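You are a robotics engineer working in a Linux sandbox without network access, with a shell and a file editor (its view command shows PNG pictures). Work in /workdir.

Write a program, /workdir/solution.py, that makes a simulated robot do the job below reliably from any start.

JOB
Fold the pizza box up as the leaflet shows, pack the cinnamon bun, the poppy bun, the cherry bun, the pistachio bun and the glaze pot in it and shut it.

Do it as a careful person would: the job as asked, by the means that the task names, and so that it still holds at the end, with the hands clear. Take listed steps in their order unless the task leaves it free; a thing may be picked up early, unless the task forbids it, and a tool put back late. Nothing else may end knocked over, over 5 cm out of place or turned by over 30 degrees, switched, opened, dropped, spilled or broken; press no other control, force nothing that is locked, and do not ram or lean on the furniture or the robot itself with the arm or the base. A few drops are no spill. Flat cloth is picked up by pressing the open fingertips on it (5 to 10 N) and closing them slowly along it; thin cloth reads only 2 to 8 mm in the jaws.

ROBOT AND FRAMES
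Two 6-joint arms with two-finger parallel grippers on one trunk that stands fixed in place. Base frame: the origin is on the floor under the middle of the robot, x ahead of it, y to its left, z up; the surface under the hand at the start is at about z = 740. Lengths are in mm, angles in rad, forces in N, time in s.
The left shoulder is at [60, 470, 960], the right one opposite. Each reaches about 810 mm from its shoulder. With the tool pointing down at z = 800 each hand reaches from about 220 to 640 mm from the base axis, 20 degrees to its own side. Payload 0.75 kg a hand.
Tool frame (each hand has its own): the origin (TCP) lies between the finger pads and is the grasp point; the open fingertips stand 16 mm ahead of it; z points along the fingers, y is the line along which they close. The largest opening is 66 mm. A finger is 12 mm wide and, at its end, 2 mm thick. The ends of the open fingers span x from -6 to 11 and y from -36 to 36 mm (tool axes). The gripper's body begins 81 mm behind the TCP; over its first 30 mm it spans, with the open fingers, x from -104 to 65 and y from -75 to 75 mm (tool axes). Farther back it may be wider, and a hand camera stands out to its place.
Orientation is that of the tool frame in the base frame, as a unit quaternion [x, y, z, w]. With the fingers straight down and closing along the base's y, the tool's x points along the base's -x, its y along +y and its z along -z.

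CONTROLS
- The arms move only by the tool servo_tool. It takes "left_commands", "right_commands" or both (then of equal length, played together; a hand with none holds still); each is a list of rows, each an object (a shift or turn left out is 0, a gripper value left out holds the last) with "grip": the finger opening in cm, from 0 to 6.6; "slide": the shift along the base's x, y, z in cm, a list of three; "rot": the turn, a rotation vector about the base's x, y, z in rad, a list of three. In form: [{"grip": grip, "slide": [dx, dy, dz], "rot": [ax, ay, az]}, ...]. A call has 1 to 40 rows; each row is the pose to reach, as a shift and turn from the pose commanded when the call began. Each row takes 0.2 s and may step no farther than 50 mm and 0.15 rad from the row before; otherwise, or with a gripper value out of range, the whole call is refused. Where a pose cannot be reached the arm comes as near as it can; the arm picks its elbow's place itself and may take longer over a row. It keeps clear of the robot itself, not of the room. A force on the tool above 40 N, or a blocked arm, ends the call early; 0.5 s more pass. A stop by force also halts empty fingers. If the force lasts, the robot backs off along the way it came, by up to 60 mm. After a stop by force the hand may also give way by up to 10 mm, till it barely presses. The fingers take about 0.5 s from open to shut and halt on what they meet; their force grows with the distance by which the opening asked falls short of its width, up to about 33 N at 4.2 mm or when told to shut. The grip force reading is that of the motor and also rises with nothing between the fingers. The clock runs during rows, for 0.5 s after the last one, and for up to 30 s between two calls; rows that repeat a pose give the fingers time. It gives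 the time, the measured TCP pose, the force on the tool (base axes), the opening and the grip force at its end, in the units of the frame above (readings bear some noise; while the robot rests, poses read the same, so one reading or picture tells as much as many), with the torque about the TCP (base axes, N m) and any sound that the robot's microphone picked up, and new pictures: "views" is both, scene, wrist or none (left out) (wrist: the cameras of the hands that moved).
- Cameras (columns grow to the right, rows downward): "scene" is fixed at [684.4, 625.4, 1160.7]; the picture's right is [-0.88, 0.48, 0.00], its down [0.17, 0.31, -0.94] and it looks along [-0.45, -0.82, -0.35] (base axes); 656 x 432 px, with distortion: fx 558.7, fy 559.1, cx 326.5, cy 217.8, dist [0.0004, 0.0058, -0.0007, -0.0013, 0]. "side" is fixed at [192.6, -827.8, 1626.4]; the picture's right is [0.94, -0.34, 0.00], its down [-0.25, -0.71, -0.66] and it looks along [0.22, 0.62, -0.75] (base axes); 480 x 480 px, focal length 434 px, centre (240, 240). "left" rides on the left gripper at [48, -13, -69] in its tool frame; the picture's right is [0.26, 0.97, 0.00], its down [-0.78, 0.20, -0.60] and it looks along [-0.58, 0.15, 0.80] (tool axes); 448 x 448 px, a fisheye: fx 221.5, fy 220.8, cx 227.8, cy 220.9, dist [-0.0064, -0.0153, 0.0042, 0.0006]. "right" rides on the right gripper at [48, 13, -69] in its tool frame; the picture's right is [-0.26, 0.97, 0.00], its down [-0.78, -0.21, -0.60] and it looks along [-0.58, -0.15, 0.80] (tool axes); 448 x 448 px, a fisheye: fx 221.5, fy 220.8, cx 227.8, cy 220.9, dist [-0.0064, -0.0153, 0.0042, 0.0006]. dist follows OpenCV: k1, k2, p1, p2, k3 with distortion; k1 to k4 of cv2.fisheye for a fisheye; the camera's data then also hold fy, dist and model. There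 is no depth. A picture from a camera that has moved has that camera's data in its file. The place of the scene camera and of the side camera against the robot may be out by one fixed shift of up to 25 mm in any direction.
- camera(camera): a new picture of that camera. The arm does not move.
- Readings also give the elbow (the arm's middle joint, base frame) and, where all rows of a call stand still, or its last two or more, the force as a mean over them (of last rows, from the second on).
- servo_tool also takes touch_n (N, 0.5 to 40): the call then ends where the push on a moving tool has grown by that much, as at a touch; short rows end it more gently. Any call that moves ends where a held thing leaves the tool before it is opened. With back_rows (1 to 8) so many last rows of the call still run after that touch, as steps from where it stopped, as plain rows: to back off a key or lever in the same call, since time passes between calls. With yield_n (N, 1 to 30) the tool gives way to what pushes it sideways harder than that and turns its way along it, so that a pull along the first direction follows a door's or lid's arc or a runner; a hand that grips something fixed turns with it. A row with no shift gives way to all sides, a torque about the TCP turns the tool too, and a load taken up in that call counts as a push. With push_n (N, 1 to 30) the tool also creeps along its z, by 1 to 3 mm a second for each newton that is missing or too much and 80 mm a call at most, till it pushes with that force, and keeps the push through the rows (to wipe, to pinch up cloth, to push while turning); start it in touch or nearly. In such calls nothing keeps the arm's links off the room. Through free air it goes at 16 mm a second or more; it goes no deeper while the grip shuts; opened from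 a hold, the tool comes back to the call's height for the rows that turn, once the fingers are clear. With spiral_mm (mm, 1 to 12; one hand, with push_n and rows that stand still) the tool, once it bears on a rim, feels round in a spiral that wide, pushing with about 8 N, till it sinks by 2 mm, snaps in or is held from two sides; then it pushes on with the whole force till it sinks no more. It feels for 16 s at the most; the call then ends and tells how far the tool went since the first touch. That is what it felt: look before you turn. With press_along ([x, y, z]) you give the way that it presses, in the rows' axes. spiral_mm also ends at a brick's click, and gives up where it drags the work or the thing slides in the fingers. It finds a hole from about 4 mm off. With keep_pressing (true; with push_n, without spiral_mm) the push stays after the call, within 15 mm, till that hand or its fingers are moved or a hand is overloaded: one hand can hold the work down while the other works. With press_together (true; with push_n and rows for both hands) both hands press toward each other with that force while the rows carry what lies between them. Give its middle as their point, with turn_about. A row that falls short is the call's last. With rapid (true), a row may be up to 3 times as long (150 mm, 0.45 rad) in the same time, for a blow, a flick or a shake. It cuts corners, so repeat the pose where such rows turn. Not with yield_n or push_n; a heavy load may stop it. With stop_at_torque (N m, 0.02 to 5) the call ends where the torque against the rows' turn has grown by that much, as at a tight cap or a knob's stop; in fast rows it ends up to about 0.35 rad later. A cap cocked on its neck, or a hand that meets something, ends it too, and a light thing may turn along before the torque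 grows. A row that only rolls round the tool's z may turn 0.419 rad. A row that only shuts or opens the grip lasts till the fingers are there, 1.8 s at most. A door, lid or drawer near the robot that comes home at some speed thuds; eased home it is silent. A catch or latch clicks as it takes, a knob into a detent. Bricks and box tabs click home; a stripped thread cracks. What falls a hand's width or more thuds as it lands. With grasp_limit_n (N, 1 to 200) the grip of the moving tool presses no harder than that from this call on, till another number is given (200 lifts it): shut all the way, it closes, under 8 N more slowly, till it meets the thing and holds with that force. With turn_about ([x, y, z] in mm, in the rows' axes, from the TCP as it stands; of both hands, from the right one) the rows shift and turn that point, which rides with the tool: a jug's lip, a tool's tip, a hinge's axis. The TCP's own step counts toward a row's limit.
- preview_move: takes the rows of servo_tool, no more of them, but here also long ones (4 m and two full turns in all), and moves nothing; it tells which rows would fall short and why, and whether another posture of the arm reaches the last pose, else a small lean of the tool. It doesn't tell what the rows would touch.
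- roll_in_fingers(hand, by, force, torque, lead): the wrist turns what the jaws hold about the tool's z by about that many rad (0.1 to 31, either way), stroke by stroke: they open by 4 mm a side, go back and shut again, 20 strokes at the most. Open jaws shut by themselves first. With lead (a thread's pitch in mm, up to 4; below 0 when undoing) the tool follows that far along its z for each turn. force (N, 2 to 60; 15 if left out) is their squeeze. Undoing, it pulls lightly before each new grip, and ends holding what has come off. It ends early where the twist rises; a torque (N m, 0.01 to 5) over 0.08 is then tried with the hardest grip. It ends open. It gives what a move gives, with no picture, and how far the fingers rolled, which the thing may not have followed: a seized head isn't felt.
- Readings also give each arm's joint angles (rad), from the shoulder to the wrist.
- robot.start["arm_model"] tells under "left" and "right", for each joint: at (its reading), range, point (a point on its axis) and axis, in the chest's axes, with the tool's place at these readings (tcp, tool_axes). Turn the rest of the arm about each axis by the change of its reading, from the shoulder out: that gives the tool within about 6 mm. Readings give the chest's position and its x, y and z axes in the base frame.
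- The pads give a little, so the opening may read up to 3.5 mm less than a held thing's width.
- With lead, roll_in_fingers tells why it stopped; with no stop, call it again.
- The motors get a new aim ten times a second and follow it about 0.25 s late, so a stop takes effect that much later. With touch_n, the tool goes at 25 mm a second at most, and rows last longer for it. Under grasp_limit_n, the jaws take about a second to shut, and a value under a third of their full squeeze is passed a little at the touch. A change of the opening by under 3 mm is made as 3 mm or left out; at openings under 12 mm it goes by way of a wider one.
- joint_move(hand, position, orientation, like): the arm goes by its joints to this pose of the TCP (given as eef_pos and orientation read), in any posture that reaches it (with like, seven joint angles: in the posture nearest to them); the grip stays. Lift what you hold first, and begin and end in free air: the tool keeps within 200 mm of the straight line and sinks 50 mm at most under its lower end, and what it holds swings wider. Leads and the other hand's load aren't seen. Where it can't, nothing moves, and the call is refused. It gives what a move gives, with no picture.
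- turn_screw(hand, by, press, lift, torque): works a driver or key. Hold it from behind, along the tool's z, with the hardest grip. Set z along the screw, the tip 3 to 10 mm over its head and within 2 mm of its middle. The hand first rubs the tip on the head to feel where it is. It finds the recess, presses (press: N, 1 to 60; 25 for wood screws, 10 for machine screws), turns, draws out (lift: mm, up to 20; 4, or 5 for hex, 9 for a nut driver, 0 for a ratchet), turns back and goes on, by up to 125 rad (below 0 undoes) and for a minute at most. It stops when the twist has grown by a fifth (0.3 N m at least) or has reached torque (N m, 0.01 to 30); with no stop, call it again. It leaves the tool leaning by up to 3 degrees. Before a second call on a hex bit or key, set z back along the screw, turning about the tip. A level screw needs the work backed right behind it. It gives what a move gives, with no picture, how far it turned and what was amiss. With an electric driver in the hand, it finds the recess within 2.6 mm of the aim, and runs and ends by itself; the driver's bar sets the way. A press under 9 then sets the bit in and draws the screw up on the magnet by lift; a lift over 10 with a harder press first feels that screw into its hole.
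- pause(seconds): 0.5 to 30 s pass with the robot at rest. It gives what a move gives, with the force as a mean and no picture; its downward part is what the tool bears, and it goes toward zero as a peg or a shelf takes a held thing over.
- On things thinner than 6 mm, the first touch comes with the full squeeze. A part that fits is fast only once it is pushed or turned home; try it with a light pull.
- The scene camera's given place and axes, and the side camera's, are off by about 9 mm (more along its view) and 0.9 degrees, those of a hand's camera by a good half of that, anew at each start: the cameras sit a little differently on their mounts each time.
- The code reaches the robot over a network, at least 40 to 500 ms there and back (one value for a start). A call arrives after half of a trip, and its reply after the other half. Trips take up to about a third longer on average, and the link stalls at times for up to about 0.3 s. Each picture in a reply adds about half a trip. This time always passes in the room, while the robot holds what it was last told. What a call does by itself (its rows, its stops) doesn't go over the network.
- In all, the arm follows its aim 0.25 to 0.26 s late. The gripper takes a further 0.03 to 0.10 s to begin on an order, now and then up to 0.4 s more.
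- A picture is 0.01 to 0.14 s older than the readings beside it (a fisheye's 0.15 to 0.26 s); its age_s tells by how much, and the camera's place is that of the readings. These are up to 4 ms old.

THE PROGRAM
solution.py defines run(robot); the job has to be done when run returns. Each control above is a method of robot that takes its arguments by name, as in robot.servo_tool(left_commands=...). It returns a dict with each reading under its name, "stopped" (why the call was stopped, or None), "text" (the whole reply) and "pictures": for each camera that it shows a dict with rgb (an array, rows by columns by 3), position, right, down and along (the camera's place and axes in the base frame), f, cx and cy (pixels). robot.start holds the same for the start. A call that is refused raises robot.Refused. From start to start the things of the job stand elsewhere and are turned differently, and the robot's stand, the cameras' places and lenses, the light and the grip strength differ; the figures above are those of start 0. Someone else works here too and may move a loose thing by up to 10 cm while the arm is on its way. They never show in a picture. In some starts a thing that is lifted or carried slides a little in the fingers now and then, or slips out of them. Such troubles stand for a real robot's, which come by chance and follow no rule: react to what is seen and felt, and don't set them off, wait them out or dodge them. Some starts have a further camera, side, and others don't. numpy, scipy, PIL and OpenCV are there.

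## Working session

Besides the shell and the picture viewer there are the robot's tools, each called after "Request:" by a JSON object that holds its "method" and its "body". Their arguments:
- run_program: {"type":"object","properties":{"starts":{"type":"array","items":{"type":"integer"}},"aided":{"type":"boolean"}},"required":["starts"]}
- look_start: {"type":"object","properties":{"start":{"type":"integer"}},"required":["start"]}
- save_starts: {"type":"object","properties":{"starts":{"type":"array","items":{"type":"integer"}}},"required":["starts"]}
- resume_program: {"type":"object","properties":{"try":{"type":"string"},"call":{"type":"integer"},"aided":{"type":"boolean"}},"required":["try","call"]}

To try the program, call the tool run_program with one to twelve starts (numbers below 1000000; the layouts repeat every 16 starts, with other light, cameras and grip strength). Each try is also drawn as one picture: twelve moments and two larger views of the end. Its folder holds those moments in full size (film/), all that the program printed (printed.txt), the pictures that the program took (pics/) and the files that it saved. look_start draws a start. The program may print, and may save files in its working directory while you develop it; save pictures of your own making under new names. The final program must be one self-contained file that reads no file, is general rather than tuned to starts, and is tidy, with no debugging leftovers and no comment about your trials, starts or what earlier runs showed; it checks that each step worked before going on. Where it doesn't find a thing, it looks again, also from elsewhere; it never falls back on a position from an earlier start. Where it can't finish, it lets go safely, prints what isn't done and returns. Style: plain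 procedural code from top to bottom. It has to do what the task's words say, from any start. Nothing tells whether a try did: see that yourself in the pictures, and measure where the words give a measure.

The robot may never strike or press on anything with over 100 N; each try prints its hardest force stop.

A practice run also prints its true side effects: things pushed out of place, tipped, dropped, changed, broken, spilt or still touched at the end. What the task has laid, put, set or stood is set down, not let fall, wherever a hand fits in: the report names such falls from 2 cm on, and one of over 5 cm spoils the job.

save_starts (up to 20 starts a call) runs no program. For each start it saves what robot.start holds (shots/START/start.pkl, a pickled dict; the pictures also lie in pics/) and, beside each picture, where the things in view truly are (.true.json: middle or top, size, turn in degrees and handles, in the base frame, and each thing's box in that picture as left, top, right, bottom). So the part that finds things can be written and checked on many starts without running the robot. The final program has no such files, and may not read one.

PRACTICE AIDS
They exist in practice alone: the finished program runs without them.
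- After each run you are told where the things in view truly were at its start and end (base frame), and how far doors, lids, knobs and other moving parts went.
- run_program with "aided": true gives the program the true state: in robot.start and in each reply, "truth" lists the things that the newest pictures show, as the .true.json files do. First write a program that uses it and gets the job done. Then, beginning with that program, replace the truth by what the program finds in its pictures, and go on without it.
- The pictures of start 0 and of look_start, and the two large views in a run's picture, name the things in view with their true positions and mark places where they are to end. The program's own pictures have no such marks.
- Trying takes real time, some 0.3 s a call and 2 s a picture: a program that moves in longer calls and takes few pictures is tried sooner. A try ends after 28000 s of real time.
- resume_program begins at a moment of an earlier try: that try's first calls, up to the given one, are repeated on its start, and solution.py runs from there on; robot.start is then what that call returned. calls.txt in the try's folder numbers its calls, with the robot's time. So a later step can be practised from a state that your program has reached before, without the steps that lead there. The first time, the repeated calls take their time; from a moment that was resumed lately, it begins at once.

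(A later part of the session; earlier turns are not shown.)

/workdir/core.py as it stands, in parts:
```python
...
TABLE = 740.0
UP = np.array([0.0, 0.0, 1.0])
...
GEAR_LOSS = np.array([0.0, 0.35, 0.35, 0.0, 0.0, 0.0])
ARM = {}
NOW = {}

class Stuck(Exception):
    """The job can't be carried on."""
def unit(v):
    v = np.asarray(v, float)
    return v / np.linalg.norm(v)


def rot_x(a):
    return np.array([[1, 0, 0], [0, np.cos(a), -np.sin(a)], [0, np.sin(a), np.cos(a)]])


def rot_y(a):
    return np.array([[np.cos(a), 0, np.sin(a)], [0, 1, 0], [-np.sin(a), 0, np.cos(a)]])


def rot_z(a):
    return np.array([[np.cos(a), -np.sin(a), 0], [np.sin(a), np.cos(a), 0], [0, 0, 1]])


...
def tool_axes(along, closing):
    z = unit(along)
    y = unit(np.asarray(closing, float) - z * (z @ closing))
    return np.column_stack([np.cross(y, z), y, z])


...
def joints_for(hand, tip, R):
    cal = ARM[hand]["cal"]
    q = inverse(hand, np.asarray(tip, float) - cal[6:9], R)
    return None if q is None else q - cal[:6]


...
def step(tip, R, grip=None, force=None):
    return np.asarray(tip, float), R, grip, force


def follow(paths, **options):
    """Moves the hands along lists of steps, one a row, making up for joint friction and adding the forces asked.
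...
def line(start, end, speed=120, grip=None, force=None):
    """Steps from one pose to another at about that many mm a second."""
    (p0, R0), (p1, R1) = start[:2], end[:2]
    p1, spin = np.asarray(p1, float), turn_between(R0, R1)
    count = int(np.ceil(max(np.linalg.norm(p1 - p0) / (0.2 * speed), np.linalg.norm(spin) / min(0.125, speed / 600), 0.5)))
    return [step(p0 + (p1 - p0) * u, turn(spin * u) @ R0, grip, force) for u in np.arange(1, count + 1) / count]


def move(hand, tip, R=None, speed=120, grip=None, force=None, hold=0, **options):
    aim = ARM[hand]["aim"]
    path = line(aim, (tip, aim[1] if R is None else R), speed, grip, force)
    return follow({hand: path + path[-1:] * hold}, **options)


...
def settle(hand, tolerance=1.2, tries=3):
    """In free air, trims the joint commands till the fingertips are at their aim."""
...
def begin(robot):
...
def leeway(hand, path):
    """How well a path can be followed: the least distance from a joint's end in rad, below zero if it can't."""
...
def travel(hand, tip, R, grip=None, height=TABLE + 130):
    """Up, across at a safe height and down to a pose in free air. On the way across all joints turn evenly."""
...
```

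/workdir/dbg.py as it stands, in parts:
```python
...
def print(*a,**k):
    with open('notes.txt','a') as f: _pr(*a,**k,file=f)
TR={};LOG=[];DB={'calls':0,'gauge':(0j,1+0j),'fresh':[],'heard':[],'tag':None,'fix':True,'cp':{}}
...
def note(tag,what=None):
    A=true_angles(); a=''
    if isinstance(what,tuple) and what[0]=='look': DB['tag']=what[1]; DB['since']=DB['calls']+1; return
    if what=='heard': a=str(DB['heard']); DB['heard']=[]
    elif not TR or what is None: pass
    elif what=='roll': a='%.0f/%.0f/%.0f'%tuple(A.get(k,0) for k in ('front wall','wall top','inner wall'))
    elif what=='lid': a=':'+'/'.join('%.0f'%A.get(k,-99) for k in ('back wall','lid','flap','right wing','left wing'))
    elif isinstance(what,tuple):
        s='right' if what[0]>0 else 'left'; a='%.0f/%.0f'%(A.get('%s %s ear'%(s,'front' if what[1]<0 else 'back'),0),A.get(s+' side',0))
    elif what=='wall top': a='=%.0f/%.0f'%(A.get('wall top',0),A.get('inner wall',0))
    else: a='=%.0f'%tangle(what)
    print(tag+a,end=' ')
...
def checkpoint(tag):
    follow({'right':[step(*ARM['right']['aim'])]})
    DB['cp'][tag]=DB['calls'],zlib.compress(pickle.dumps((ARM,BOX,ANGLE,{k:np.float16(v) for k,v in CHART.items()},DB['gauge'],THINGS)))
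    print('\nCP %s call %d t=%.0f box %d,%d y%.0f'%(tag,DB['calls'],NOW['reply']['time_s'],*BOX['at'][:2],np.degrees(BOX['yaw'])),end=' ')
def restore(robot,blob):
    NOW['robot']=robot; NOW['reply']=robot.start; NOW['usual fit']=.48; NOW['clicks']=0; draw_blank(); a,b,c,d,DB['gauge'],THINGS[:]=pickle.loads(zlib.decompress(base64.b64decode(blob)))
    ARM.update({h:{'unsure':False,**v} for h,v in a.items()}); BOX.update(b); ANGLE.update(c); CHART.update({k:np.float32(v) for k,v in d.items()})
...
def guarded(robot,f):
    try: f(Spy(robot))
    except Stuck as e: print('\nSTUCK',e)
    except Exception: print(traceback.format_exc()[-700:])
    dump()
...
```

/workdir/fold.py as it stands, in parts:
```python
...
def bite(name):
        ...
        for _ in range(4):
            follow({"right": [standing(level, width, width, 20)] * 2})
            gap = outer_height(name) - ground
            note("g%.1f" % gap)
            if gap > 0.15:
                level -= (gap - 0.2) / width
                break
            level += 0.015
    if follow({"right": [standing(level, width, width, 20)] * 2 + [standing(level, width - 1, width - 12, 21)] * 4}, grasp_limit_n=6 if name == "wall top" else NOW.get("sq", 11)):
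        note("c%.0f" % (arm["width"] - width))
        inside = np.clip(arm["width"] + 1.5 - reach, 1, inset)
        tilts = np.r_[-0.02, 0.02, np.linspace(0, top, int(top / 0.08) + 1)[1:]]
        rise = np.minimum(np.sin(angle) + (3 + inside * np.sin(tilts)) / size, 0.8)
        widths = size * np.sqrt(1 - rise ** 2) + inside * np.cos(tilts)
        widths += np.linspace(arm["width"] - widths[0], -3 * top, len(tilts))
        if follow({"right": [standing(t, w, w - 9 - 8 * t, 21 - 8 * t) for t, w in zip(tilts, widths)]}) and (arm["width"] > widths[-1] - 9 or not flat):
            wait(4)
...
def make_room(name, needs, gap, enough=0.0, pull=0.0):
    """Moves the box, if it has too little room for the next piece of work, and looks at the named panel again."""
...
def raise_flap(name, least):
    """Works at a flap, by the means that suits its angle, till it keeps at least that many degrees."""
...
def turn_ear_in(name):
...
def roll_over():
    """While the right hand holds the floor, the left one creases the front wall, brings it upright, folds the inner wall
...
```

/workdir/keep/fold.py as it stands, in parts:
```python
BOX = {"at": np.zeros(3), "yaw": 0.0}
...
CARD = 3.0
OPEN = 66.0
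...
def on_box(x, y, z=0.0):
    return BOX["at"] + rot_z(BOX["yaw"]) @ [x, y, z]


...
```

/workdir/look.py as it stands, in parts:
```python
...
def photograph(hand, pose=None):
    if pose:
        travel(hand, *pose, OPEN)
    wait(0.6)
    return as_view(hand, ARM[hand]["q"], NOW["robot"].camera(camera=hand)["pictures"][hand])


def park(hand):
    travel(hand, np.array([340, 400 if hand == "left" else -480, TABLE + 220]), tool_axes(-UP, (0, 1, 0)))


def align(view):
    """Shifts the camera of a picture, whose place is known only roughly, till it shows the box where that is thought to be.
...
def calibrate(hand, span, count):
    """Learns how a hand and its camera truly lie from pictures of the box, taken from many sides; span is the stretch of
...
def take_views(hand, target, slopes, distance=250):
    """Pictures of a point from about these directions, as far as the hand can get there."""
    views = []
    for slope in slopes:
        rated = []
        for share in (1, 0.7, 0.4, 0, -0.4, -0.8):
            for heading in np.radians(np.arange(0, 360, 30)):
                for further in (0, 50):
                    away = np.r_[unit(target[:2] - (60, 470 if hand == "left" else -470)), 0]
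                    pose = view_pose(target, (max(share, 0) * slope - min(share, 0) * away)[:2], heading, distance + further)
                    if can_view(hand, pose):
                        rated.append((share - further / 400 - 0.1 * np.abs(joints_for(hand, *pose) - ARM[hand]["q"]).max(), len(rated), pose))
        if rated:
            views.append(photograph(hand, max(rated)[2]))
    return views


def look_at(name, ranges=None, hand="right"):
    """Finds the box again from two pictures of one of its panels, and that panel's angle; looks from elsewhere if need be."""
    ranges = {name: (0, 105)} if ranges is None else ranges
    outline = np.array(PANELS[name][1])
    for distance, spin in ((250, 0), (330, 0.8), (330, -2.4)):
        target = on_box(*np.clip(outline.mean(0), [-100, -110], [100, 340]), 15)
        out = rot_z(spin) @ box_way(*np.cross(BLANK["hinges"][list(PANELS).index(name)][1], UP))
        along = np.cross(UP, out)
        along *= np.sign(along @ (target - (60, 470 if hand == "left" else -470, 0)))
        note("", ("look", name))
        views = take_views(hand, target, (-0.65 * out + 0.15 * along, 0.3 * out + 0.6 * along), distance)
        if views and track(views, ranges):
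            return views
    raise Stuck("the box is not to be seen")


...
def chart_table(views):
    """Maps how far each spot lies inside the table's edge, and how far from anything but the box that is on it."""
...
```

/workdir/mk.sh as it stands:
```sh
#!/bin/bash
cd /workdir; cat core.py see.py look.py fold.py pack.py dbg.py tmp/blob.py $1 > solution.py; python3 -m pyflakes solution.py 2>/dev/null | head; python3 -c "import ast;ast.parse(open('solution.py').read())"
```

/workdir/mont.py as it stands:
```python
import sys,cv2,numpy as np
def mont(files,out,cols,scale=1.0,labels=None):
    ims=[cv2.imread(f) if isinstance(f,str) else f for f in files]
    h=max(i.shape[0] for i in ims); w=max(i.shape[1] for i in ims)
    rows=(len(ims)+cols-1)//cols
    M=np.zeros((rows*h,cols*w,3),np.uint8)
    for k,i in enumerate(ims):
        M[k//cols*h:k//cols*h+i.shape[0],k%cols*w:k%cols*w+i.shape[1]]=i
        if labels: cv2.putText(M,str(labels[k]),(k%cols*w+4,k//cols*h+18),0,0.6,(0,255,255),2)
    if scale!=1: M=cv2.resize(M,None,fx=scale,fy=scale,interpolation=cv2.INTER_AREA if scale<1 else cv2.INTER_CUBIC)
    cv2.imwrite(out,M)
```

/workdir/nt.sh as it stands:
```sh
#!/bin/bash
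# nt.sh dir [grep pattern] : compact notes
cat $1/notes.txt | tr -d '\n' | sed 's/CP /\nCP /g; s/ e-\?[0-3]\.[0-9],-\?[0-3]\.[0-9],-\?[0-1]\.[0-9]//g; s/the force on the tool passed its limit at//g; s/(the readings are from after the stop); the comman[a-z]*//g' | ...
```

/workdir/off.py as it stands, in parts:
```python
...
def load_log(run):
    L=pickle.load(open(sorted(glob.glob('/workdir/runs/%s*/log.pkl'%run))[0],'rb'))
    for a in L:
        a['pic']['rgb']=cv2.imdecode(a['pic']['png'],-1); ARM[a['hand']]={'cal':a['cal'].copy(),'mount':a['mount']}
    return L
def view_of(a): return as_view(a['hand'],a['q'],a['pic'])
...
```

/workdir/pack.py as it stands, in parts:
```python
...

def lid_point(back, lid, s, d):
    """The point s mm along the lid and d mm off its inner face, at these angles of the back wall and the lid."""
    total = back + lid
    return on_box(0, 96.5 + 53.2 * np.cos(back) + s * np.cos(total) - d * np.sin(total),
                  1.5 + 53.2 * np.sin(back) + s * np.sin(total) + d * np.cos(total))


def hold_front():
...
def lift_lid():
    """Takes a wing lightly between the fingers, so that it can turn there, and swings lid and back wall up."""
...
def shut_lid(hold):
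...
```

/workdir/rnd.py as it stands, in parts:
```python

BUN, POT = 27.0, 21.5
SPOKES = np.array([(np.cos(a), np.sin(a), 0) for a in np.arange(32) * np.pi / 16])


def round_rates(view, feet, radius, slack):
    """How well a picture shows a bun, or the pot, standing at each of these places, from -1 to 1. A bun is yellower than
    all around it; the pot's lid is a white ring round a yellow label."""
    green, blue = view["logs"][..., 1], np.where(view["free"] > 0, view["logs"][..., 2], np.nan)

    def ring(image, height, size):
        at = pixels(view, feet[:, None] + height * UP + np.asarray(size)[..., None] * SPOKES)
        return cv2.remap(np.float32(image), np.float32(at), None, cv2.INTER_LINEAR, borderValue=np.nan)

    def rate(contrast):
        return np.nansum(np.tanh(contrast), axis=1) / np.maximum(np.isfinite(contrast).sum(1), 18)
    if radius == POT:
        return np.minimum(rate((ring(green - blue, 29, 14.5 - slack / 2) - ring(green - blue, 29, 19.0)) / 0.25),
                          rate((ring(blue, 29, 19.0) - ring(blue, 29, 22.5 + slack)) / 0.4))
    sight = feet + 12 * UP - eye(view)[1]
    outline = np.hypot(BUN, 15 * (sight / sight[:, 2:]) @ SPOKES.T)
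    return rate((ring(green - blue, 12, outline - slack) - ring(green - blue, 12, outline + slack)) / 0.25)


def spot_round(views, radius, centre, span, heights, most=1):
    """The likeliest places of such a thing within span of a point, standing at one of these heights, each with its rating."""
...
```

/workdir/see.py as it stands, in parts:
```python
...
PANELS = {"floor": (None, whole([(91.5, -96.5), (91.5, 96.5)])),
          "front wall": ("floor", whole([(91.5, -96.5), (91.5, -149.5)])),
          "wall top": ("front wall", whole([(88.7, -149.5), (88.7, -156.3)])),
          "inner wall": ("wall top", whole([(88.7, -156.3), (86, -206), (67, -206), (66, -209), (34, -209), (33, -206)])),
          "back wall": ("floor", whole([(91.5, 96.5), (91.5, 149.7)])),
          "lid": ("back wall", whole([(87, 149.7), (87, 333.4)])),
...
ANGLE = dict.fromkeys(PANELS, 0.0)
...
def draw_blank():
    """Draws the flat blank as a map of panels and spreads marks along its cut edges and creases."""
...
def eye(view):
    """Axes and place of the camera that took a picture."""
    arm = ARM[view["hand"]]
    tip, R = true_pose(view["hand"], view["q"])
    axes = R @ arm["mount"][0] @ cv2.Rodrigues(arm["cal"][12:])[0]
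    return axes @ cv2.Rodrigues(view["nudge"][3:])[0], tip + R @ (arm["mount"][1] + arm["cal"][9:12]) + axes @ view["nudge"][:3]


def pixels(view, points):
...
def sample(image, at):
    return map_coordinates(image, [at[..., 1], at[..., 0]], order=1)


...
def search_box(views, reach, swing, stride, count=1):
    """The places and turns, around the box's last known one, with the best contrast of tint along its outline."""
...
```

```bash
cd /workdir; python3 - <<'E'
s=open('rnd.py').read()
s=s.replace("""rate((ring(green - blue, 29, 14.5 - slack / 2) - ring(green - blue, 29, 19.0)) / 0.25),
                          rate((ring(blue, 29, 19.0) - ring(blue, 29, 22.5 + slack)) / 0.4))""","""rate((ring(blue, 29, 19.0) - ring(blue, 29, 14.5 - slack / 2) - 0.2) / 0.25),
                          rate((ring(blue, 29, 19.0) - ring(blue, 29, 22.5 + slack)) / 0.3))""")
s+='''

def filling(view, foot):
    """The colour of a bun's middle against that of its dough."""
    def colours(sizes):
        at = pixels(view, foot + np.concatenate([size * SPOKES + (28 - size ** 2 / 50) * UP for size in sizes]))
        return np.stack([sample(channel, at) for channel in np.moveaxis(view["logs"], -1, 0)], -1)
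    middle = colours(np.arange(1, 7.1))
    return np.median(middle[middle[:, 0].argsort()[:24]], 0) - np.median(colours(np.arange(8, 21, 2)), 0)
'''
open('rnd.py','w').write(s)
E
cat > tmp/t11.py <<'E'
exec(open('/workdir/off.py').read()); exec(open('/workdir/rnd.py').read())
np.set_printoptions(precision=2)
def mine(a,p): 
    c=a['gauge'][0]+a['gauge'][1]*complex(*p[:2]); return np.array([c.real,c.imag,TABLE+10])
N=('cinnamon bun','poppy bun','cherry bun','pistachio bun','glaze pot')
for run in ('065_start16','065_start17','065_start18','065_start20','065_start26','065_start38'):
    L=load_log(run); B=[a for a in L if a['tag']=='thing']; T=B[-1]['truth']; S=[view_of(a) for a in L if a['tag']=='board']
    P=np.array([mine(B[0],T[n]['centre']) for n in N]); print(run,end=' ')
    for vs in (S[:1],S[1:],S):
      for r,m in ((POT,2),):
        for sc,f in spot_round(vs,r,(450,130),230,[TABLE,TABLE+10],m):
            i=np.linalg.norm(P-f,axis=1).argmin(); print('%.2f %d(%.0f,%.0f,%.0f)'%(sc,i,*(f-P[i])),end=' ')
        print('|',end=' ')
    print()
    V=[view_of(a) for a in B]
    for k in (0,1,2):
      print('    ',end='')
      for p in P[:4]:
        v=sorted(V,key=lambda v:np.linalg.norm(eye(v)[1][:2]-p[:2]))[k] if k<2 else S[1]
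        sc,f=spot_round([v],BUN,p,9,[TABLE+10])[0]; c=filling(v,f); print('%.2f %5.2f %5.2f'%(c[0],c[1]-c[0],c[2]-c[0]),end='   ')
      print()
E
python3 tmp/t11.py
```

```text
065_start16 0.97 4(5,-3,-10) 0.80 0(3,8,0) | 0.88 4(0,1,0) 0.56 1(4,2,0) | 0.92 4(0,1,-0) 0.61 0(2,3,-10) | 
    -0.74 -0.14  0.27   -1.15  0.30  0.97   -0.54 -0.37  0.04   -0.45  0.41  0.38   
    -0.69 -0.14  0.20   -1.02  0.23  0.82   -0.32 -0.67 -0.15   -0.77  0.04  0.03   
    -0.66 -0.19 -0.04   -0.95  0.09  0.46   -0.34 -0.59 -0.25   -0.38  0.26  0.25   
065_start17 0.79 4(6,-4,-10) 0.23 1(4,3,-0) | 0.81 4(4,0,-10) 0.48 1(3,-0,-0) | 0.71 4(-0,1,-0) 0.27 1(3,2,-10) | 
    -0.61 -0.17  0.14   -1.19  0.27  0.90   -0.39 -0.37  0.07   -0.45  0.38  0.36   
    -0.62 -0.14  0.16   -1.06  0.17  0.72   -0.30 -0.55 -0.12   -0.57  0.27  0.15   
    -0.46 -0.10  0.02   -0.66 -0.00  0.29   -0.32 -0.38 -0.12   -0.32  0.21  0.13   
065_start18 0.91 4(7,-6,-10) 0.40 2(3,-6,-10) | 0.91 4(7,-1,-10) 0.63 2(-0,-5,-0) | 0.89 4(-0,-2,-0) 0.38 2(3,-5,-10) | 
    -0.63 -0.15  0.21   -1.12  0.30  0.95   -0.49 -0.40  0.03   -0.49  0.42  0.42   
    -0.68 -0.14  0.25   -1.07  0.22  0.78   -0.30 -0.61 -0.15   -0.72  0.35  0.24   
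    -0.54 -0.15 -0.08   -0.77  0.05  0.38   -0.37 -0.43 -0.23   -0.26  0.13  0.10   
065_start20 0.93 4(7,-2,-10) 0.45 1(3,2,-0) | 0.88 4(5,2,-10) 0.50 2(3,-2,-10) | 0.82 4(-0,0,-0) 0.38 1(3,3,-10) | 
    -0.69 -0.10  0.24   -1.07  0.26  0.93   -0.49 -0.40  0.14   -0.45  0.43  0.45   
    -0.67 -0.11  0.28   -1.06  0.17  0.73   -0.56 -0.41 -0.05   -0.64  0.37  0.28   
    -0.48 -0.11  0.00   -0.77 -0.00  0.31   -0.28 -0.43 -0.16   -0.33  0.16  0.11   
065_start26 0.89 4(6,-5,-10) 0.77 0(2,8,0) | 0.95 4(5,-1,-10) 0.54 1(3,2,0) | 0.90 4(-0,2,-0) 0.51 0(3,2,-10) | 
    -0.69 -0.13  0.27   -1.08  0.31  0.96   -0.42 -0.44  0.13   -0.49  0.42  0.42   
    -0.69 -0.09  0.32   -1.06  0.19  0.77   -0.35 -0.53 -0.05   -0.34  0.32  0.25   
    -0.56 -0.15 -0.04   -0.88  0.08  0.42   -0.29 -0.41 -0.22   -0.39  0.24  0.20   
065_start38 0.19 0(0,7,0) 0.24 1(3,3,0) | 0.90 4(6,-0,-10) 0.52 1(2,1,0) | 0.45 4(6,-0,-10) 0.32 1(4,1,-10) | 
    -0.73 -0.14  0.24   -1.20  0.29  0.99   -0.33 -0.58 -0.08   -0.49  0.39  0.33   
    -0.63 -0.17  0.14   -1.06  0.19  0.78   -0.36 -0.64 -0.22   -0.40  0.39  0.35   
    -0.55 -0.16 -0.12   -0.94  0.08  0.51   -0.23 -0.54 -0.25   -0.32  0.15  0.12   
```

```bash
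cd /workdir; cp pack.py keep/pack_069.py; cp fold.py keep/fold_069.py; cp look.py keep/look_069.py; python3 - <<'E'
s=open('rnd.py').read()
a=s.index('    if radius == POT:'); b=s.index('    sight = feet')
s=s[:a]+'''    if radius == POT:
        label, white, around = ([ring(image, 29, size) for image in (blue, green - blue)] for size in (14.5 - slack / 2, 19.0, 22.5 + slack))
        return rate(np.min([white[0] - label[0] - 0.15, label[1] - white[1], white[0] - around[0]], 0) / 0.25)
'''+s[b:]
open('rnd.py','w').write(s)
E
python3 tmp/t11.py | grep start
```

```text
065_start16 0.94 4(5,-3,-10) 0.64 0(3,7,0) | 0.88 4(0,0,-0) 0.35 0(1,4,-0) | 0.91 4(1,1,0) 0.43 0(2,3,-10) | 
065_start17 0.83 4(5,-4,-10) 0.01 0(-54,-6,-0) | 0.84 4(4,0,-10) 0.18 0(2,3,-10) | 0.78 4(-0,1,0) 0.00 1(-121,13,-10) | 
065_start18 0.91 4(7,-6,-10) 0.28 1(2,0,-0) | 0.90 4(7,-1,-10) 0.37 1(2,-2,0) | 0.90 4(-0,-2,-0) 0.25 1(2,-1,-0) | 
065_start20 0.91 4(6,-2,-10) 0.04 0(-1,-26,-10) | 0.88 4(5,2,-10) 0.35 1(2,0,-0) | 0.84 4(-0,0,-0) 0.21 1(3,4,-10) | 
065_start26 0.88 4(5,-5,-10) 0.66 0(3,8,-0) | 0.93 4(5,-1,-10) 0.30 1(3,2,-0) | 0.90 4(-0,2,-0) 0.38 0(3,2,-10) | 
065_start38 0.27 0(1,6,-0) 0.10 2(3,9,0) | 0.89 4(6,-0,-10) 0.26 0(-0,3,-0) | 0.44 4(6,-0,-10) 0.17 0(3,0,-10) | 
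```

```bash
cd /workdir; for s in 16 17 18 20 26 38; do echo "== $s"; ./nt.sh runs/065_start$s | cut -c1-900 | sed 's/ f[0-9]*\/[0-9]//g' | grep -E "SQ|CP sides|CP V|CP wings" | cut -c1-700; done
```

```text
== 16
SQ 11 43 47 49 53 41 50 40 46 44 51 50 50 43 42 cal [-0.2 -0.1  0.2  2.2 -0.6  1.5] [ 0.3 -0.6 -0.5 -2.6 -4.6  3. ] [-0.5 -0.3  0.4] [0.2 0.2 0.6 0.1 0.2 0.1] gauge [-1.7  4.7] 0.5 
CP sides call 56 t=128 box 429,-171 y186 |rs -0(0) f47 [room -7>43 to 396,-234 y186] | f47 g0.0 g1.1 c-1 t-14=17 |rs 19(17) f49 c-5 t-4=68 |rs 36(35) f49 r2.8=82 o=140 |rs 85(82) f47 |ls -0(0) f50 g0.3 c-2 t-15=16 |ls 16(16) f52 c1 t-7=67 |ls 37(36) f52 r1.9=89 o=141 |ls 84(83) f47 
CP V call 271 t=614 box 398,-238 y188 |wt 1(0) f50 g0.1 g1.1 c-1 t0=28/14 |wt 8(8) f51 c-1 t-4=48/11 |wt 22(23) f51 c-1 t-3=78/12 |wt 17(19) f52 c-1 t-1=72/10 |wt 17(19) f52 c-1 t-0=73/10 |wt 37(39) f53 r1.9=80/10 o=137/8 |wt 87(82) f54 |fw -1(1) f53 g0.2 c-2 t-13=24 |fw 9(13) f55 c-2 t-9=54 |fw 28(28) f52 
== 17
SQ 11 42 49 49 42 45 44 48 42 47 49 40 47 42 44 cal [-0.1  0.  -0.1  1.2 -1.6 -2.6] [ 0.1 -0.4 -0.8  6.8 -1.4  0.5] [-0.3  0.3 -0.5] [0.2 0.3 0.4 0.1 0.1 0.1] gauge [5.  1.8] 0.3 
CP sides call 54 t=121 box 351,-190 y179 |rs -1(0) f45 [room -12>40 to 402,-198 y179] | f44 g0.8 c-3 t-14=17 |rs 18(17) f45 c-7 t-4=68 |rs 36(35) f45 r1.9=88 o=141 |rs 84(83) f45 |ls -0(1) f47 g0.9 c-2 t-14=14 |ls 15(14) f49 c1 t-5=64 |ls 34(33) f50 r1.9=89 o=141 |ls 84(83) f44 
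CP V call 277 t=634 box 398,-205 y180 |wt 0(-0) f48 g-0.4 g0.5 c-1 t-15=1/-1 |wt 0(0) f49 g1.3 c-4 t-14=6/-1 |wt 5(5) f50 g1.1 c-2 t-15=9/-1 |wt 8(8) f50 c-1 t-4=42/15 |wt 18(19) f50 c-6 t-3=59/13 |wt 29(31) f52 r1.9=69/21 o=129/16 |wt 86(83) f52 |fw -0(0) f50 g0.2 c-2 t-12=26 |fw 9(11) f55 c-1 t-10=56 |fw 30(28) f51 
CP wings call 520 t=1247 box 330,-169 y182 |f 1(0) f45 g-0.3 g0.9 c-2 t-12=16 |f 15(16) f53 c-1 t-1=81 |f 46(46) f55 r1.9=90 o=142 |f 85(84) f53 |rw 1(0) f57 [room -60>41 to 426,-114 y180] | f60 g1.3 c-7 t-7=36 |rw 17(16) f58 c-8 t-2=68 |rw 35(36) f59 r1.9=87 o=142 |rw 85(84) f58 |lw 1(0) f58 g0.4 c-0 t-12=8 |lw 10(8) f60 c-1 t-5=59 |lw 30(30) f61 r1.9=89 o=142 |lw 62(84) f36 e-43.1,-8.3,-7.0 FIXBOX FIX lw 62>84 [room 57>8 to 300,-54 y180] | f50 [room 7>8 to 300,-54 y180] 
== 18
SQ 11 58 56 51 54 50 47 53 50 44 50 53 52 51 41 cal [-0.1 -0.   0.   0.1  1.4 -2.4] [ 0.3 -0.  -0.6 -3.   7.7 -2.8] [ 0.1  0.5 -0.7] [0.2 0.1 0.6 0.1 0.1 0.1] gauge [-3.8  0.1] -0.2 
CP sides call 57 t=131 box 429,-200 y170 |rs -1(0) f48 g-0.1 g1.2 c-1 t-13=1 |rs 1(1) f45 g0.7 c-1 t-15=18 |rs 18(18) f46 c-1 t-5=70 |rs 39(38) f52 r1.9=87 o=141 |rs 84(83) f47 |ls -0(0) f50 g0.7 c-1 t-13=15 |ls 15(15) f47 c1 t-5=64 |ls 34(32) f49 r1.9=89 o=141 |ls 81(83) f46 
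CP V call 293 t=594 box 430,-197 y169 |wt 0(-0) f51 [room -16>41 to 408,-228 y180] | f50 g-0.1 g1.2 c-0 t-14=10/-1 |wt 9(10) f54 c-1 t-4=45/12 |wt 20(21) f54 c-1 t-1=71/12 |wt 22(24) f54 c-2 t-17=96/10 ~ |wt 51(52) f56 r1.9=84/6 o=136/8 |wt 83(81) f55 |fw -1(1) f56 g0.1 g1.8 c-4 t-12=25 |fw 11(14) f57 c-3 t-8=55 |fw 29(28) f53 
CP wings call 556 t=1159 box 372,-143 y181 |f 2(0) f53 g0.3 c0 t-14=16 |f 16(16) f57 c0 t-4=69 |f 38(39) f58 r1.9=89 o=142 |f 85(84) f53 |rw 1(0) f61 [room -15>42 to 432,-108 y180] | f59 g0.8 c-6 t-7=36 |rw 18(16) f59 c0 t1=83 |rw 47(47) f60 r1.9=90 o=142 |rw 85(84) f60 |lw 2(1) f60 g0.5 c-3 t-14=15 |lw 17(15) f58 c0 t-5=68 |lw 37(36) f61 r1.9=89 o=143 |lw 85(84) f59 [room 99>6 to 330,0 y180] | f50 [room 3>5 to 330,0 y180] 
== 20
SQ 6 57 20 44 37 43 40 44 36 33 43 49 46 46 46 40 cal [ 0.1  0.2 -0.   1.5  1.   2.7] [-0.1  0.3  1.4 -1.7 -5.7 -7.4] [-0.3 -0.3  0.8] [0.2 0.3 0.2 0.2 0.1 0.1] gauge [-8.2  6.6] 0.8 
CP sides call 60 t=145 box 481,-111 y185 |rs -0(0) f41 [room -8>40 to 432,-156 y185] | f42 g0.6 c-4 t-2=40 |rs 20(19) f42 c-6 t-0=78 |rs 43(43) f41 r1.9=89 o=141 |rs 84(83) f43 |ls 0(1) f44 [room -29>42 to 402,-180 y180] | f46 g-0.3 g0.2 c-0 t-11=3 |ls 2(2) f47 g0.8 c-1 t-13=19 |ls 19(19) f47 c-1 t-2=77 |ls 42(42) f47 r1.9=89 o=142 |ls 79(83) f25 e-8.0,-7.0,-2.7 FIXBOX r1.9=90 o=141 |ls 83(84) f43 
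CP V call 325 t=668 box 373,-187 y181 |wt 0(-0) f46 g1.1 c-1 t-1=27/14 |wt 10(10) f49 c-1 t-2=54/12 |wt 26(28) f52 c-3 t-16=101/10 |wt 26(28) f51 c-10 t-17=104/9 |wt 25(27) f51 c-11 t-17=103/10 |wt 23(26) f49 c-11 t-16=102/8 |wt 22(25) f49 c-11 t-16=100/9 |wt 20(22) f48 c-1 t-16=96/9 |wt 20(22) f48 c-2 t-16=96/9 |wt 23(25) f48 c-11 t-17=102/8 |wt 57(58) f53 r1.9=86/5 o=137/8 |wt 87(82) f53 |fw -1(1) f54 g-0.5 g1.0 c-1 t-2=42 |fw 13(16) f53 c-7 t-10=68 |fw 35(35) f48 
CP wings call 632 t=1360 box 360,-144 y180 |f 1(0) f48 g0.1 g0.9 c-0 t-13=10 |f 11(10) f50 c-1 t1=74 |f 40(41) f53 r1.9=89 o=143 |f 85(84) f51 |rw 4(0) f51 [room -27>41 to 426,-114 y180] | f55 SHORT ['stopped in row 9 (right hand):  40 N '] g-0.2 g0.7 c-5 t-14=0 |rw 3(0) f55 g0.5 c-4 t-2=42 |rw 22(21) f55 c-9 t1=79 |rw 44(44) f56 r1.9=89 o=142 |rw 85(84) f58 |lw 1(1) f58 g0.4 c0 t-12=0 |lw 1(0) f53 g-0.3 g1.6 c-2 t-14=0 |lw 2(0) f56 g0.5 c-1 t-13=2 |lw 3(2) f56 g0.9 c-2 t-14=3 |lw 4(3) f55 g0.0 g1.0 c-1 t-14=3 |lw 4(3) f57 g0.8 c-1 t-13=4 |lw 4(4) f57 g0.6 c-1 t-13=7 |lw 9(7) f58 c-1 t1=70 |lw 38(38) f59 r1.9=90 o=143 |lw 86(84) f56 [room 101>6 to 318,0 y180] | f48 e-1.0,8.2,0.5 FIXBOX FIX f
== 26
SQ 11 51 60 47 54 47 50 51 57 51 50 49 49 45 46 cal [-0.  -0.1  0.3  1.1  1.1  1.2] [ 0.8  0.2  1.1  0.   0.9 -3.3] [-0.2 -0.1  0.3] [0.2 0.2 0.3 0.2 0.1 0.1] gauge [-5.   4.4] 0.4 
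CP sides call 56 t=125 box 473,-319 y144 |rs -0(0) f51 [room -6>40 to 426,-336 y144] | f51 g1.0 c-7 t-15=14 |rs 15(14) f53 c-8 t-3=65 |rs 36(35) f52 r2.0=88 o=141 |rs 84(83) f45 |ls 0(1) f53 [room 3>47 to 462,-354 y180] | f53 g0.2 c-0 t-13=14 |ls 14(14) f53 c1 t-6=65 |ls 37(36) f53 r2.0=89 o=141 |ls 84(83) f48 
CP V call 281 t=572 box 432,-360 y182 |wt 1(-0) f54 g-1.4 g-0.3 g1.5 c-0 t-1=27/14 |wt 10(9) f54 c-2 t-1=54/12 |wt 26(27) f57 c-11 t-17=102/10 |wt 58(59) f59 r2.0=84/5 o=136/8 |wt 101(81) f56 FIX wt 101>81 |fw 2(0) f56 g-0.1 g0.5 c-2 t-13=25 |fw 9(8) f58 c-3 t-7=50 |fw 27(25) f55 
== 38
SQ 6 63 53 58 48 57 48 57 51 47 54 55 50 49 45 cal [-0.1 -0.  -0.3  1.1 -0.9 -3.2] [-0.6 -0.6 -1.9 -4.4 -5.4  1. ] [ 0.1  0.3 -0.6] [0.2 0.3 0.2 0.1 0.2 0.1] gauge [4.2 2.2] 0.3 
CP sides call 56 t=136 box 494,-256 y156 |rs -0(0) f50 g0.1 g0.6 c-1 t-12=0 |rs -1(0) f52 g1.1 c-1 t-12=2 |rs 2(2) f52 g0.3 c-1 t-0=46 |rs 24(23) f54 c-1 t-2=91 |rs 53(52) f51 r1.8=90 o=140 |rs 84(83) f48 |ls 0(1) f54 g0.5 c-1 t-12=5 |ls 5(5) f51 g-0.3 g0.2 c-1 t-14=18 |ls 20(18) f52 c-2 t-3=67 |ls 37(35) f48 r1.9=89 o=141 |ls 83(83) f47 
CP V call 309 t=691 box 478,-252 y155 |wt 1(-0) f54 [room -35>40 to 462,-282 y180] | f56 g0.7 c-1 t0=28/14 |wt 7(8) f55 c-1 t-5=46/13 |wt 21(22) f56 c-3 t-3=73/12 |wt 40(41) f57 r1.8=80/10 o=137/8 |wt 96(82) f57 FIX wt 96>82 |fw 2(1) f57 g-0.1 g1.3 c-2 t-1=43 |fw 23(22) f57 c-4 t-9=71 |fw 37(36) f54 
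CP wings call 547 t=1260 box 390,-161 y180 |f 1(0) f59 g0.2 c1 t1=46 |f 24(23) f58 c-2 t-1=93 |f 53(52) f61 r1.8=90 o=142 |f 85(84) f56 |rw 1(0) f61 [room -60>40 to 486,-186 y180] | f60 g1.2 c-6 t-0=42 |rw 22(20) f58 c-2 t1=87 |rw 49(49) f59 r1.8=90 o=142 |rw 85(84) f61 |lw 3(1) f64 g0.9 c-3 t-13=8 |lw 10(8) f60 c-1 t-5=55 |lw 30(28) f61 r1.9=89 o=142 |lw 69(84) f29 e-46.9,-4.8,-3.7 FIXBOX FIX lw 69>84 [room 60>8 to 390,-132 y180] | f49 [room -3>8 to 390,-138 y180] | f49 [room 2>6 to 390,-138 y180] 
```

```bash
cd /workdir; python3 - <<'E'
old=open('pack.py').read(); rnd=open('rnd.py').read()
lid=old[old.index('def lid_point'):]
rnd=rnd.replace('BUN, POT = 27.0, 21.5\n','''BUN, POT = 27.0, 21.5
GOODS = {"cinnamon bun": BUN, "poppy bun": BUN, "cherry bun": BUN, "pistachio bun": BUN, "glaze pot": POT}
SLOTS = dict(zip(GOODS, ((41, 42), (-41, 42), (-41, -40), (41, -40), (0, 1))))
# The logarithms of a filling's red, green and blue, less those of the dough.
FILLINGS = {"cinnamon bun": (-0.67, -0.8, -0.45), "poppy bun": (-1.1, -0.87, -0.25),
            "cherry bun": (-0.4, -0.9, -0.45), "pistachio bun": (-0.5, -0.13, -0.17)}
THINGS = {}
''')
new=rnd+'''

def in_box(point):
    return np.abs((point - BOX["at"]) @ rot_z(BOX["yaw"]))[:2].max() < 88


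def use_hand(hand):
    park("left" if hand == "right" else "right")
    return hand


def find_goods(near):
    """Looks for the goods whose places aren't known, first near a point, then all over the table, and closely at each."""
    def taken(foot):
        return any(np.linalg.norm((foot - other)[:2]) < GOODS[name] + 12 for name, other in THINGS.items())
    for target in [near, BOX["at"]] + [np.array([x, y, TABLE]) for y in (130, 300, -30, -330) for x in (370, 520)]:
        hand = use_hand("left" if target[1] > 0 else "right")
        wide = take_views(hand, target, [np.zeros(3)], 280)
        for radius in (BUN, POT):
            for rate, foot in spot_round(wide, radius, target, 180, [TABLE + 6], 5) if wide else []:
                missing = [name for name in GOODS if GOODS[name] == radius and name not in THINGS]
                if rate < 0.3 or not missing or taken(foot):
                    continue
                hand = use_hand("left" if foot[1] > 0 else "right")
                away = np.r_[unit(foot[:2] - SHOULDER[hand]), 0]
                views = take_views(hand, foot, [0.1 * away + side * np.cross(away, UP) for side in (0.42, -0.42)], 180)
                if views:
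                    rate, foot = spot_round(views, radius, foot, 9, [TABLE + CARD] if in_box(foot) else [TABLE, TABLE + 10])[0]
                    note("{%.2f" % rate)
                    if rate > 0.5 and not taken(foot):
                        colour = np.mean([filling(view, foot) for view in views], 0)
                        THINGS[min(missing, key=lambda name: np.linalg.norm(colour - FILLINGS.get(name, 0)))] = foot
                        note("}", ("thing", foot))
        if len(THINGS) == len(GOODS):
            return
    raise Stuck("not to be found: " + ", ".join(name for name in GOODS if name not in THINGS))


def confirm(hand, name, foot):
    """Tells whether the hand's camera shows the thing about there. If so its place is noted, otherwise forgotten."""
    rate, THINGS[name] = spot_round([photograph(hand)], GOODS[name], foot, 6, [foot[2]])[0]
    note("(%.2f %.1f,%.1f)" % (rate, *(THINGS[name] - foot)[:2]), ("thing", THINGS[name]))
    if rate < 0.4:
        del THINGS[name]
    return name in THINGS


def hand_points(width):
    """Points all over the outside of a hand, in tool axes from its fingertips."""
    fingers = [(x, s * (width / 2 + y), -d) for d in range(0, 81, 5) for s in (1, -1)
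               for x in np.linspace(-1.5 - 0.49 * d, 8.5 + 0.2 * d, 3) for y in (0, 2 + 0.364 * d)]
    rail = [(x, y, -89) for x in (-20, 20) for y in range(-77, 78, 7)]
    camera = [(x, y, -84) for x in range(40, 65, 6) for y in (-30, 0, 30)]
    back = [(x, y, -110) for x in range(-106, -40, 6) for y in (-25, 25)]
    return np.array(fingers + rail + camera + back, float)


def clearance(points, names):
    """How far points keep from the box's walls, its lid's flaps and these goods."""
    x, y, z = ((points - BOX["at"]) @ rot_z(BOX["yaw"])).T
    walls = np.maximum(np.abs(np.maximum(np.abs(x) - 91.5, np.abs(y - 1) - 92)) - 2, z - 56)
    front = np.max([np.abs(x) - 93, np.abs(y + 93) - 5, z - 57], axis=0)
    lid = np.max([np.abs(x) - 90, 156 - y, y - 336, z - 47], axis=0)
    goods = []
    for name in names:
        aside, up = np.linalg.norm(points[:, :2] - THINGS[name][:2], axis=1) - GOODS[name], points[:, 2] - THINGS[name][2] - 29
        goods.append(np.max([aside, up, 0.7 * (aside + up + 7 * (GOODS[name] == BUN))], axis=0))
    return np.min([walls, front, lid] + goods)


def round_grasp(name, foot, heading, lean):
    """The pose in which the pads meet a round thing a little over its middle."""
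    R = tool_axes(-UP, (np.cos(heading), np.sin(heading), 0)) @ rot_y(lean)
    return foot + (16 if GOODS[name] == BUN else 20) * UP + R @ [-3.5, 0, 8], R


def rate_grasps(name, foot, width):
    """For each hand and lean, how well the best heading suits a thing that stands there, and that heading."""
    body, rated = hand_points(width), {}
    for lean in (0.0, -0.15, 0.15, -0.3, 0.3, -0.42, 0.42):
        headings = BOX["yaw"] + np.radians(np.arange(0, 360, 15))
        poses = [round_grasp(name, foot, heading, lean) for heading in headings]
        room = [min(clearance(tip + body @ R.T, set(THINGS) - {name}) + 2, 8) / 80 for tip, R in poses]
        for hand in ARM:
            rates = [min(free, leeway(hand, [(tip, R), (tip + 75 * UP, R)])) for free, (tip, R) in zip(room, poses)]
            rates = [rate - 0.003 * abs(joints_for(hand, *pose)[5]) if rate > -1 else rate for rate, pose in zip(rates, poses)]
            rated[hand, lean] = max(zip(rates, headings))
    return rated


def best_carry(pick, place):
    """The rating, hand, lean and two headings of the best way from one rated place to another."""
    return max((min(pick[key][0], place[key][0]) - 0.02 * abs(key[1]),) + key + (pick[key][1], place[key][1]) for key in pick)


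def next_carry(name, goal, spots):
    """Where to set a thing down next and how: at its goal, or else at a spot from which the other hand can take it there."""
    pick, place = rate_grasps(name, THINGS[name], OPEN), rate_grasps(name, goal, 2 * GOODS[name] + 5)
    ways = [(best_carry(pick, place)[0] + 0.02, tuple(goal), best_carry(pick, place))]
    for spot in spots if ways[0][0] < 0.04 else []:
        if all(np.linalg.norm((foot - spot)[:2]) > GOODS[other] + GOODS[name] + 10 for other, foot in THINGS.items()):
            there = rate_grasps(name, spot, OPEN)
            ways.append((min(best_carry(pick, there)[0], best_carry(there, place)[0]), tuple(spot), best_carry(pick, there)))
    rate, spot, way = max(ways)
    note("[%s %s %.3f l%.2f]" % (name[:3], way[1][0], rate, way[2]))
    if rate < -0.06:
        raise Stuck("the %s can't be reached" % name)
    return (np.array(spot),) + way[1:]


def carry(name, foot, hand, lean, pick_heading, place_heading):
    """Takes a thing gently to a new place. Returns where it was last seen; it is in THINGS only if it stands there."""
    arm, radius, seen = ARM[use_hand(hand)], GOODS[name], THINGS[name]
    tip, R = round_grasp(name, seen, pick_heading, lean)
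    travel(hand, tip + 45 * UP, R, OPEN, TABLE + 95)
    settle(hand)
    if not confirm(hand, name, seen):
        return seen
    seen = THINGS[name]
    tip, (goal, R_goal) = round_grasp(name, seen, pick_heading, lean)[0], round_grasp(name, foot, place_heading, lean)
    lifted, over = tip + (TABLE + 70 - seen[2]) * UP, goal + (TABLE + 70 - foot[2]) * UP
    follow({hand: line(arm["aim"], (tip + 35 * UP, R), 60) + line((tip + 35 * UP, R), (tip, R), 60)})
    follow({hand: [step(tip, R, 46 if radius == BUN else 0)] * 9}, grasp_limit_n=200 if radius == BUN else 8)
    note("w%.1f g%.1f" % (arm["width"], NOW["reply"][hand + "_gripper_force"]))
    for start, end, place in (((tip, R), (lifted, R), seen), ((lifted, R), (over, R_goal), foot)):
        if not (follow({hand: line(start, end, 90)}, carrying=True) and settle(hand) < 9 and confirm(hand, name, np.r_[place[:2], TABLE + 70])):
            THINGS.pop(name, None)
            note("LOST w%.1f g%.1f" % (arm["width"], NOW["reply"][hand + "_gripper_force"]))
            move(hand, arm["aim"][0], grip=OPEN, hold=3)
            return np.r_[arm["aim"][0][:2], TABLE]
        note("w%.1f g%.1f" % (arm["width"], NOW["reply"][hand + "_gripper_force"]))
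    follow({hand: line((over, R_goal), (goal + 8 * UP, R_goal), 60) + line((goal + 8 * UP, R_goal), (goal - 0.5 * UP, R_goal), 20)})
    follow({hand: [step(*arm["aim"], 2 * radius + 7)] * 4})
    move(hand, over, speed=90)
    move(hand, over, grip=OPEN)
    confirm(hand, name, foot)
    return foot


def pack():
    """Puts the goods in the box in their order, each in its slot, till all are there."""
    seen = on_box(0, -250)
    spots = [on_box(x, y, CARD) for x, y in ((41, -40), (-41, -40), (0, -40))]
    for _ in range(30):
        if len(THINGS) < len(GOODS):
            find_goods(seen)
        astray = [name for name in GOODS if np.linalg.norm((THINGS[name] - on_box(*SLOTS[name]))[:2]) > 8]
        if not astray:
            return
        name = astray[0]
        spots += [] if in_box(THINGS[name]) else [THINGS[name]]
        note("\\n")
        seen = carry(name, *next_carry(name, on_box(*SLOTS[name], CARD), spots))
    raise Stuck("the box could not be packed")


'''+lid
open('pack.py','w').write(new)
s=open('core.py').read()
s=s.replace('ARM = {}\n','SHOULDER = {"left": (60.0, 470.0), "right": (60.0, -470.0)}\nARM = {}\n')
open('core.py','w').write(s)
s=open('look.py').read()
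s=s.replace('''def park(hand):
    travel(hand, np.array([340, 400 if hand == "left" else -480, TABLE + 220]), tool_axes(-UP, (0, 1, 0)))
''','''def park(hand):
    place = np.array([340, 400 if hand == "left" else -480, TABLE + 220])
    if np.linalg.norm(ARM[hand]["aim"][0] - place) > 1:
        travel(hand, place, tool_axes(-UP, (0, 1, 0)))
''')
s=s.replace('(60, 470 if hand == "left" else -470)), 0]','SHOULDER[hand]), 0]').replace('along @ (target - (60, 470 if hand == "left" else -470, 0))','along[:2] @ (target[:2] - SHOULDER[hand])')
open('look.py','w').write(s)
s=open('fold.py').read()
s=s.replace('NOW.get("sq", 11)','11')
open('fold.py','w').write(s)
s=open('dbg.py').read()
s=s.replace('''    if what=='heard':''','''    if isinstance(what,tuple) and what[0]=='thing':
        f=what[1]; G=[(k,mine(TR[k]['centre'])-complex(*f[:2])) for k in GOODS if k in TR]
        if G:
            k,e=min(G,key=lambda g:abs(g[1])); my=[n for n in THINGS if THINGS[n] is f]
            a='%s:%.0f,%.0f,%.0f%s'%(k[:3],-e.real,-e.imag,f[2]+(14 if 'pot' in k else 12)-TR[k]['centre'][2],'' if my==[k] else '!NAME')
    elif what=='heard':''')
s=s.replace("THINGS[:]=pickle","_=pickle")
open('dbg.py','w').write(s)
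E
grep -n "THINGS" dbg.py; grep -n "def close_lid" -A3 pack.py
```

```text
48:            k,e=min(G,key=lambda g:abs(g[1])); my=[n for n in THINGS if THINGS[n] is f]
83:    DB['cp'][tag]=DB['calls'],zlib.compress(pickle.dumps((ARM,BOX,ANGLE,{k:np.float16(v) for k,v in CHART.items()},DB['gauge'],THINGS)))
```

```bash
cd /workdir; cat > tmp/full.py <<'E'
DB['fix']=False
def stage1(robot):
    begin(robot); draw_blank()
    park('left'); DB['tag']='survey'
    down=tool_axes(-UP,(0,1,0))
    sv=[photograph('right',(np.array([400,y,TABLE+290]),down@rot_y(-0.1)@rot_x(r))) for y,r in ((-450,0.1),(-130,-0.35),(-200,0))]
    BOX['at']=np.array([420.,-150,TABLE]); BOX.update(search_box(sv[2:],220,np.pi,14)[0])
    vs=calibrate('right',(-100,250),13)
    chart_table(sv+vs); checkpoint('sides')
    raise_flap('right side',80); raise_flap('left side',80); checkpoint('ears')
    for n in ('right front ear','left front ear','left back ear','right back ear'): turn_ear_in(n)
    checkpoint('V'); raise_flap('wall top',52); checkpoint('roll')
    stage2()
def stage2():
    make_room('front wall',[('left',50,-96.5),('clear',50,-160),('clear',0,-160),('right',0,5)],0,20)
    park('right'); calibrate('left',(-120,0),12); park('left')
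    look_at('front wall',{}); checkpoint('roll2'); stage3()
def stage3():
    ok=roll_over(); park('left')
    if not ok: raise Stuck('no click')
    ANGLE.update({n:np.pi/2 for n in PANELS if 'front' in n or 'side' in n or n in ('wall top','inner wall')})
    look_at('front wall',{}); checkpoint('wings'); stage4()
def stage4():
    for n in ('flap','right wing','left wing'): raise_flap(n,77)
    make_room('front wall',[('clear',90,-118),('clear',0,-118),('clear',-90,-118),('right',0,200)],5,1000,0.3); checkpoint('pack'); stage5()
def stage5():
    DB['tag']='pack'; pack(); checkpoint('lid'); stage6()
def stage6():
    park('left'); look_at('front wall',{}); park('right')
    hold=hold_front(); lift_lid(); ANGLE['back wall']=0.37
    look_at('lid',{'back wall':(0,60),'lid':(-9,20)})
    shut_lid(hold); park('left')
    ANGLE.update(dict.fromkeys(PANELS,np.pi/2),floor=0.0)
    look_at('floor',{'lid':(60,96)}); park('right'); note('END','lid')
def run(robot): guarded(robot,stage1)
E
cp tmp/full.py tmp/r.py; echo > tmp/blob.py; ./mk.sh tmp/r.py
```

```text
(no output)
```

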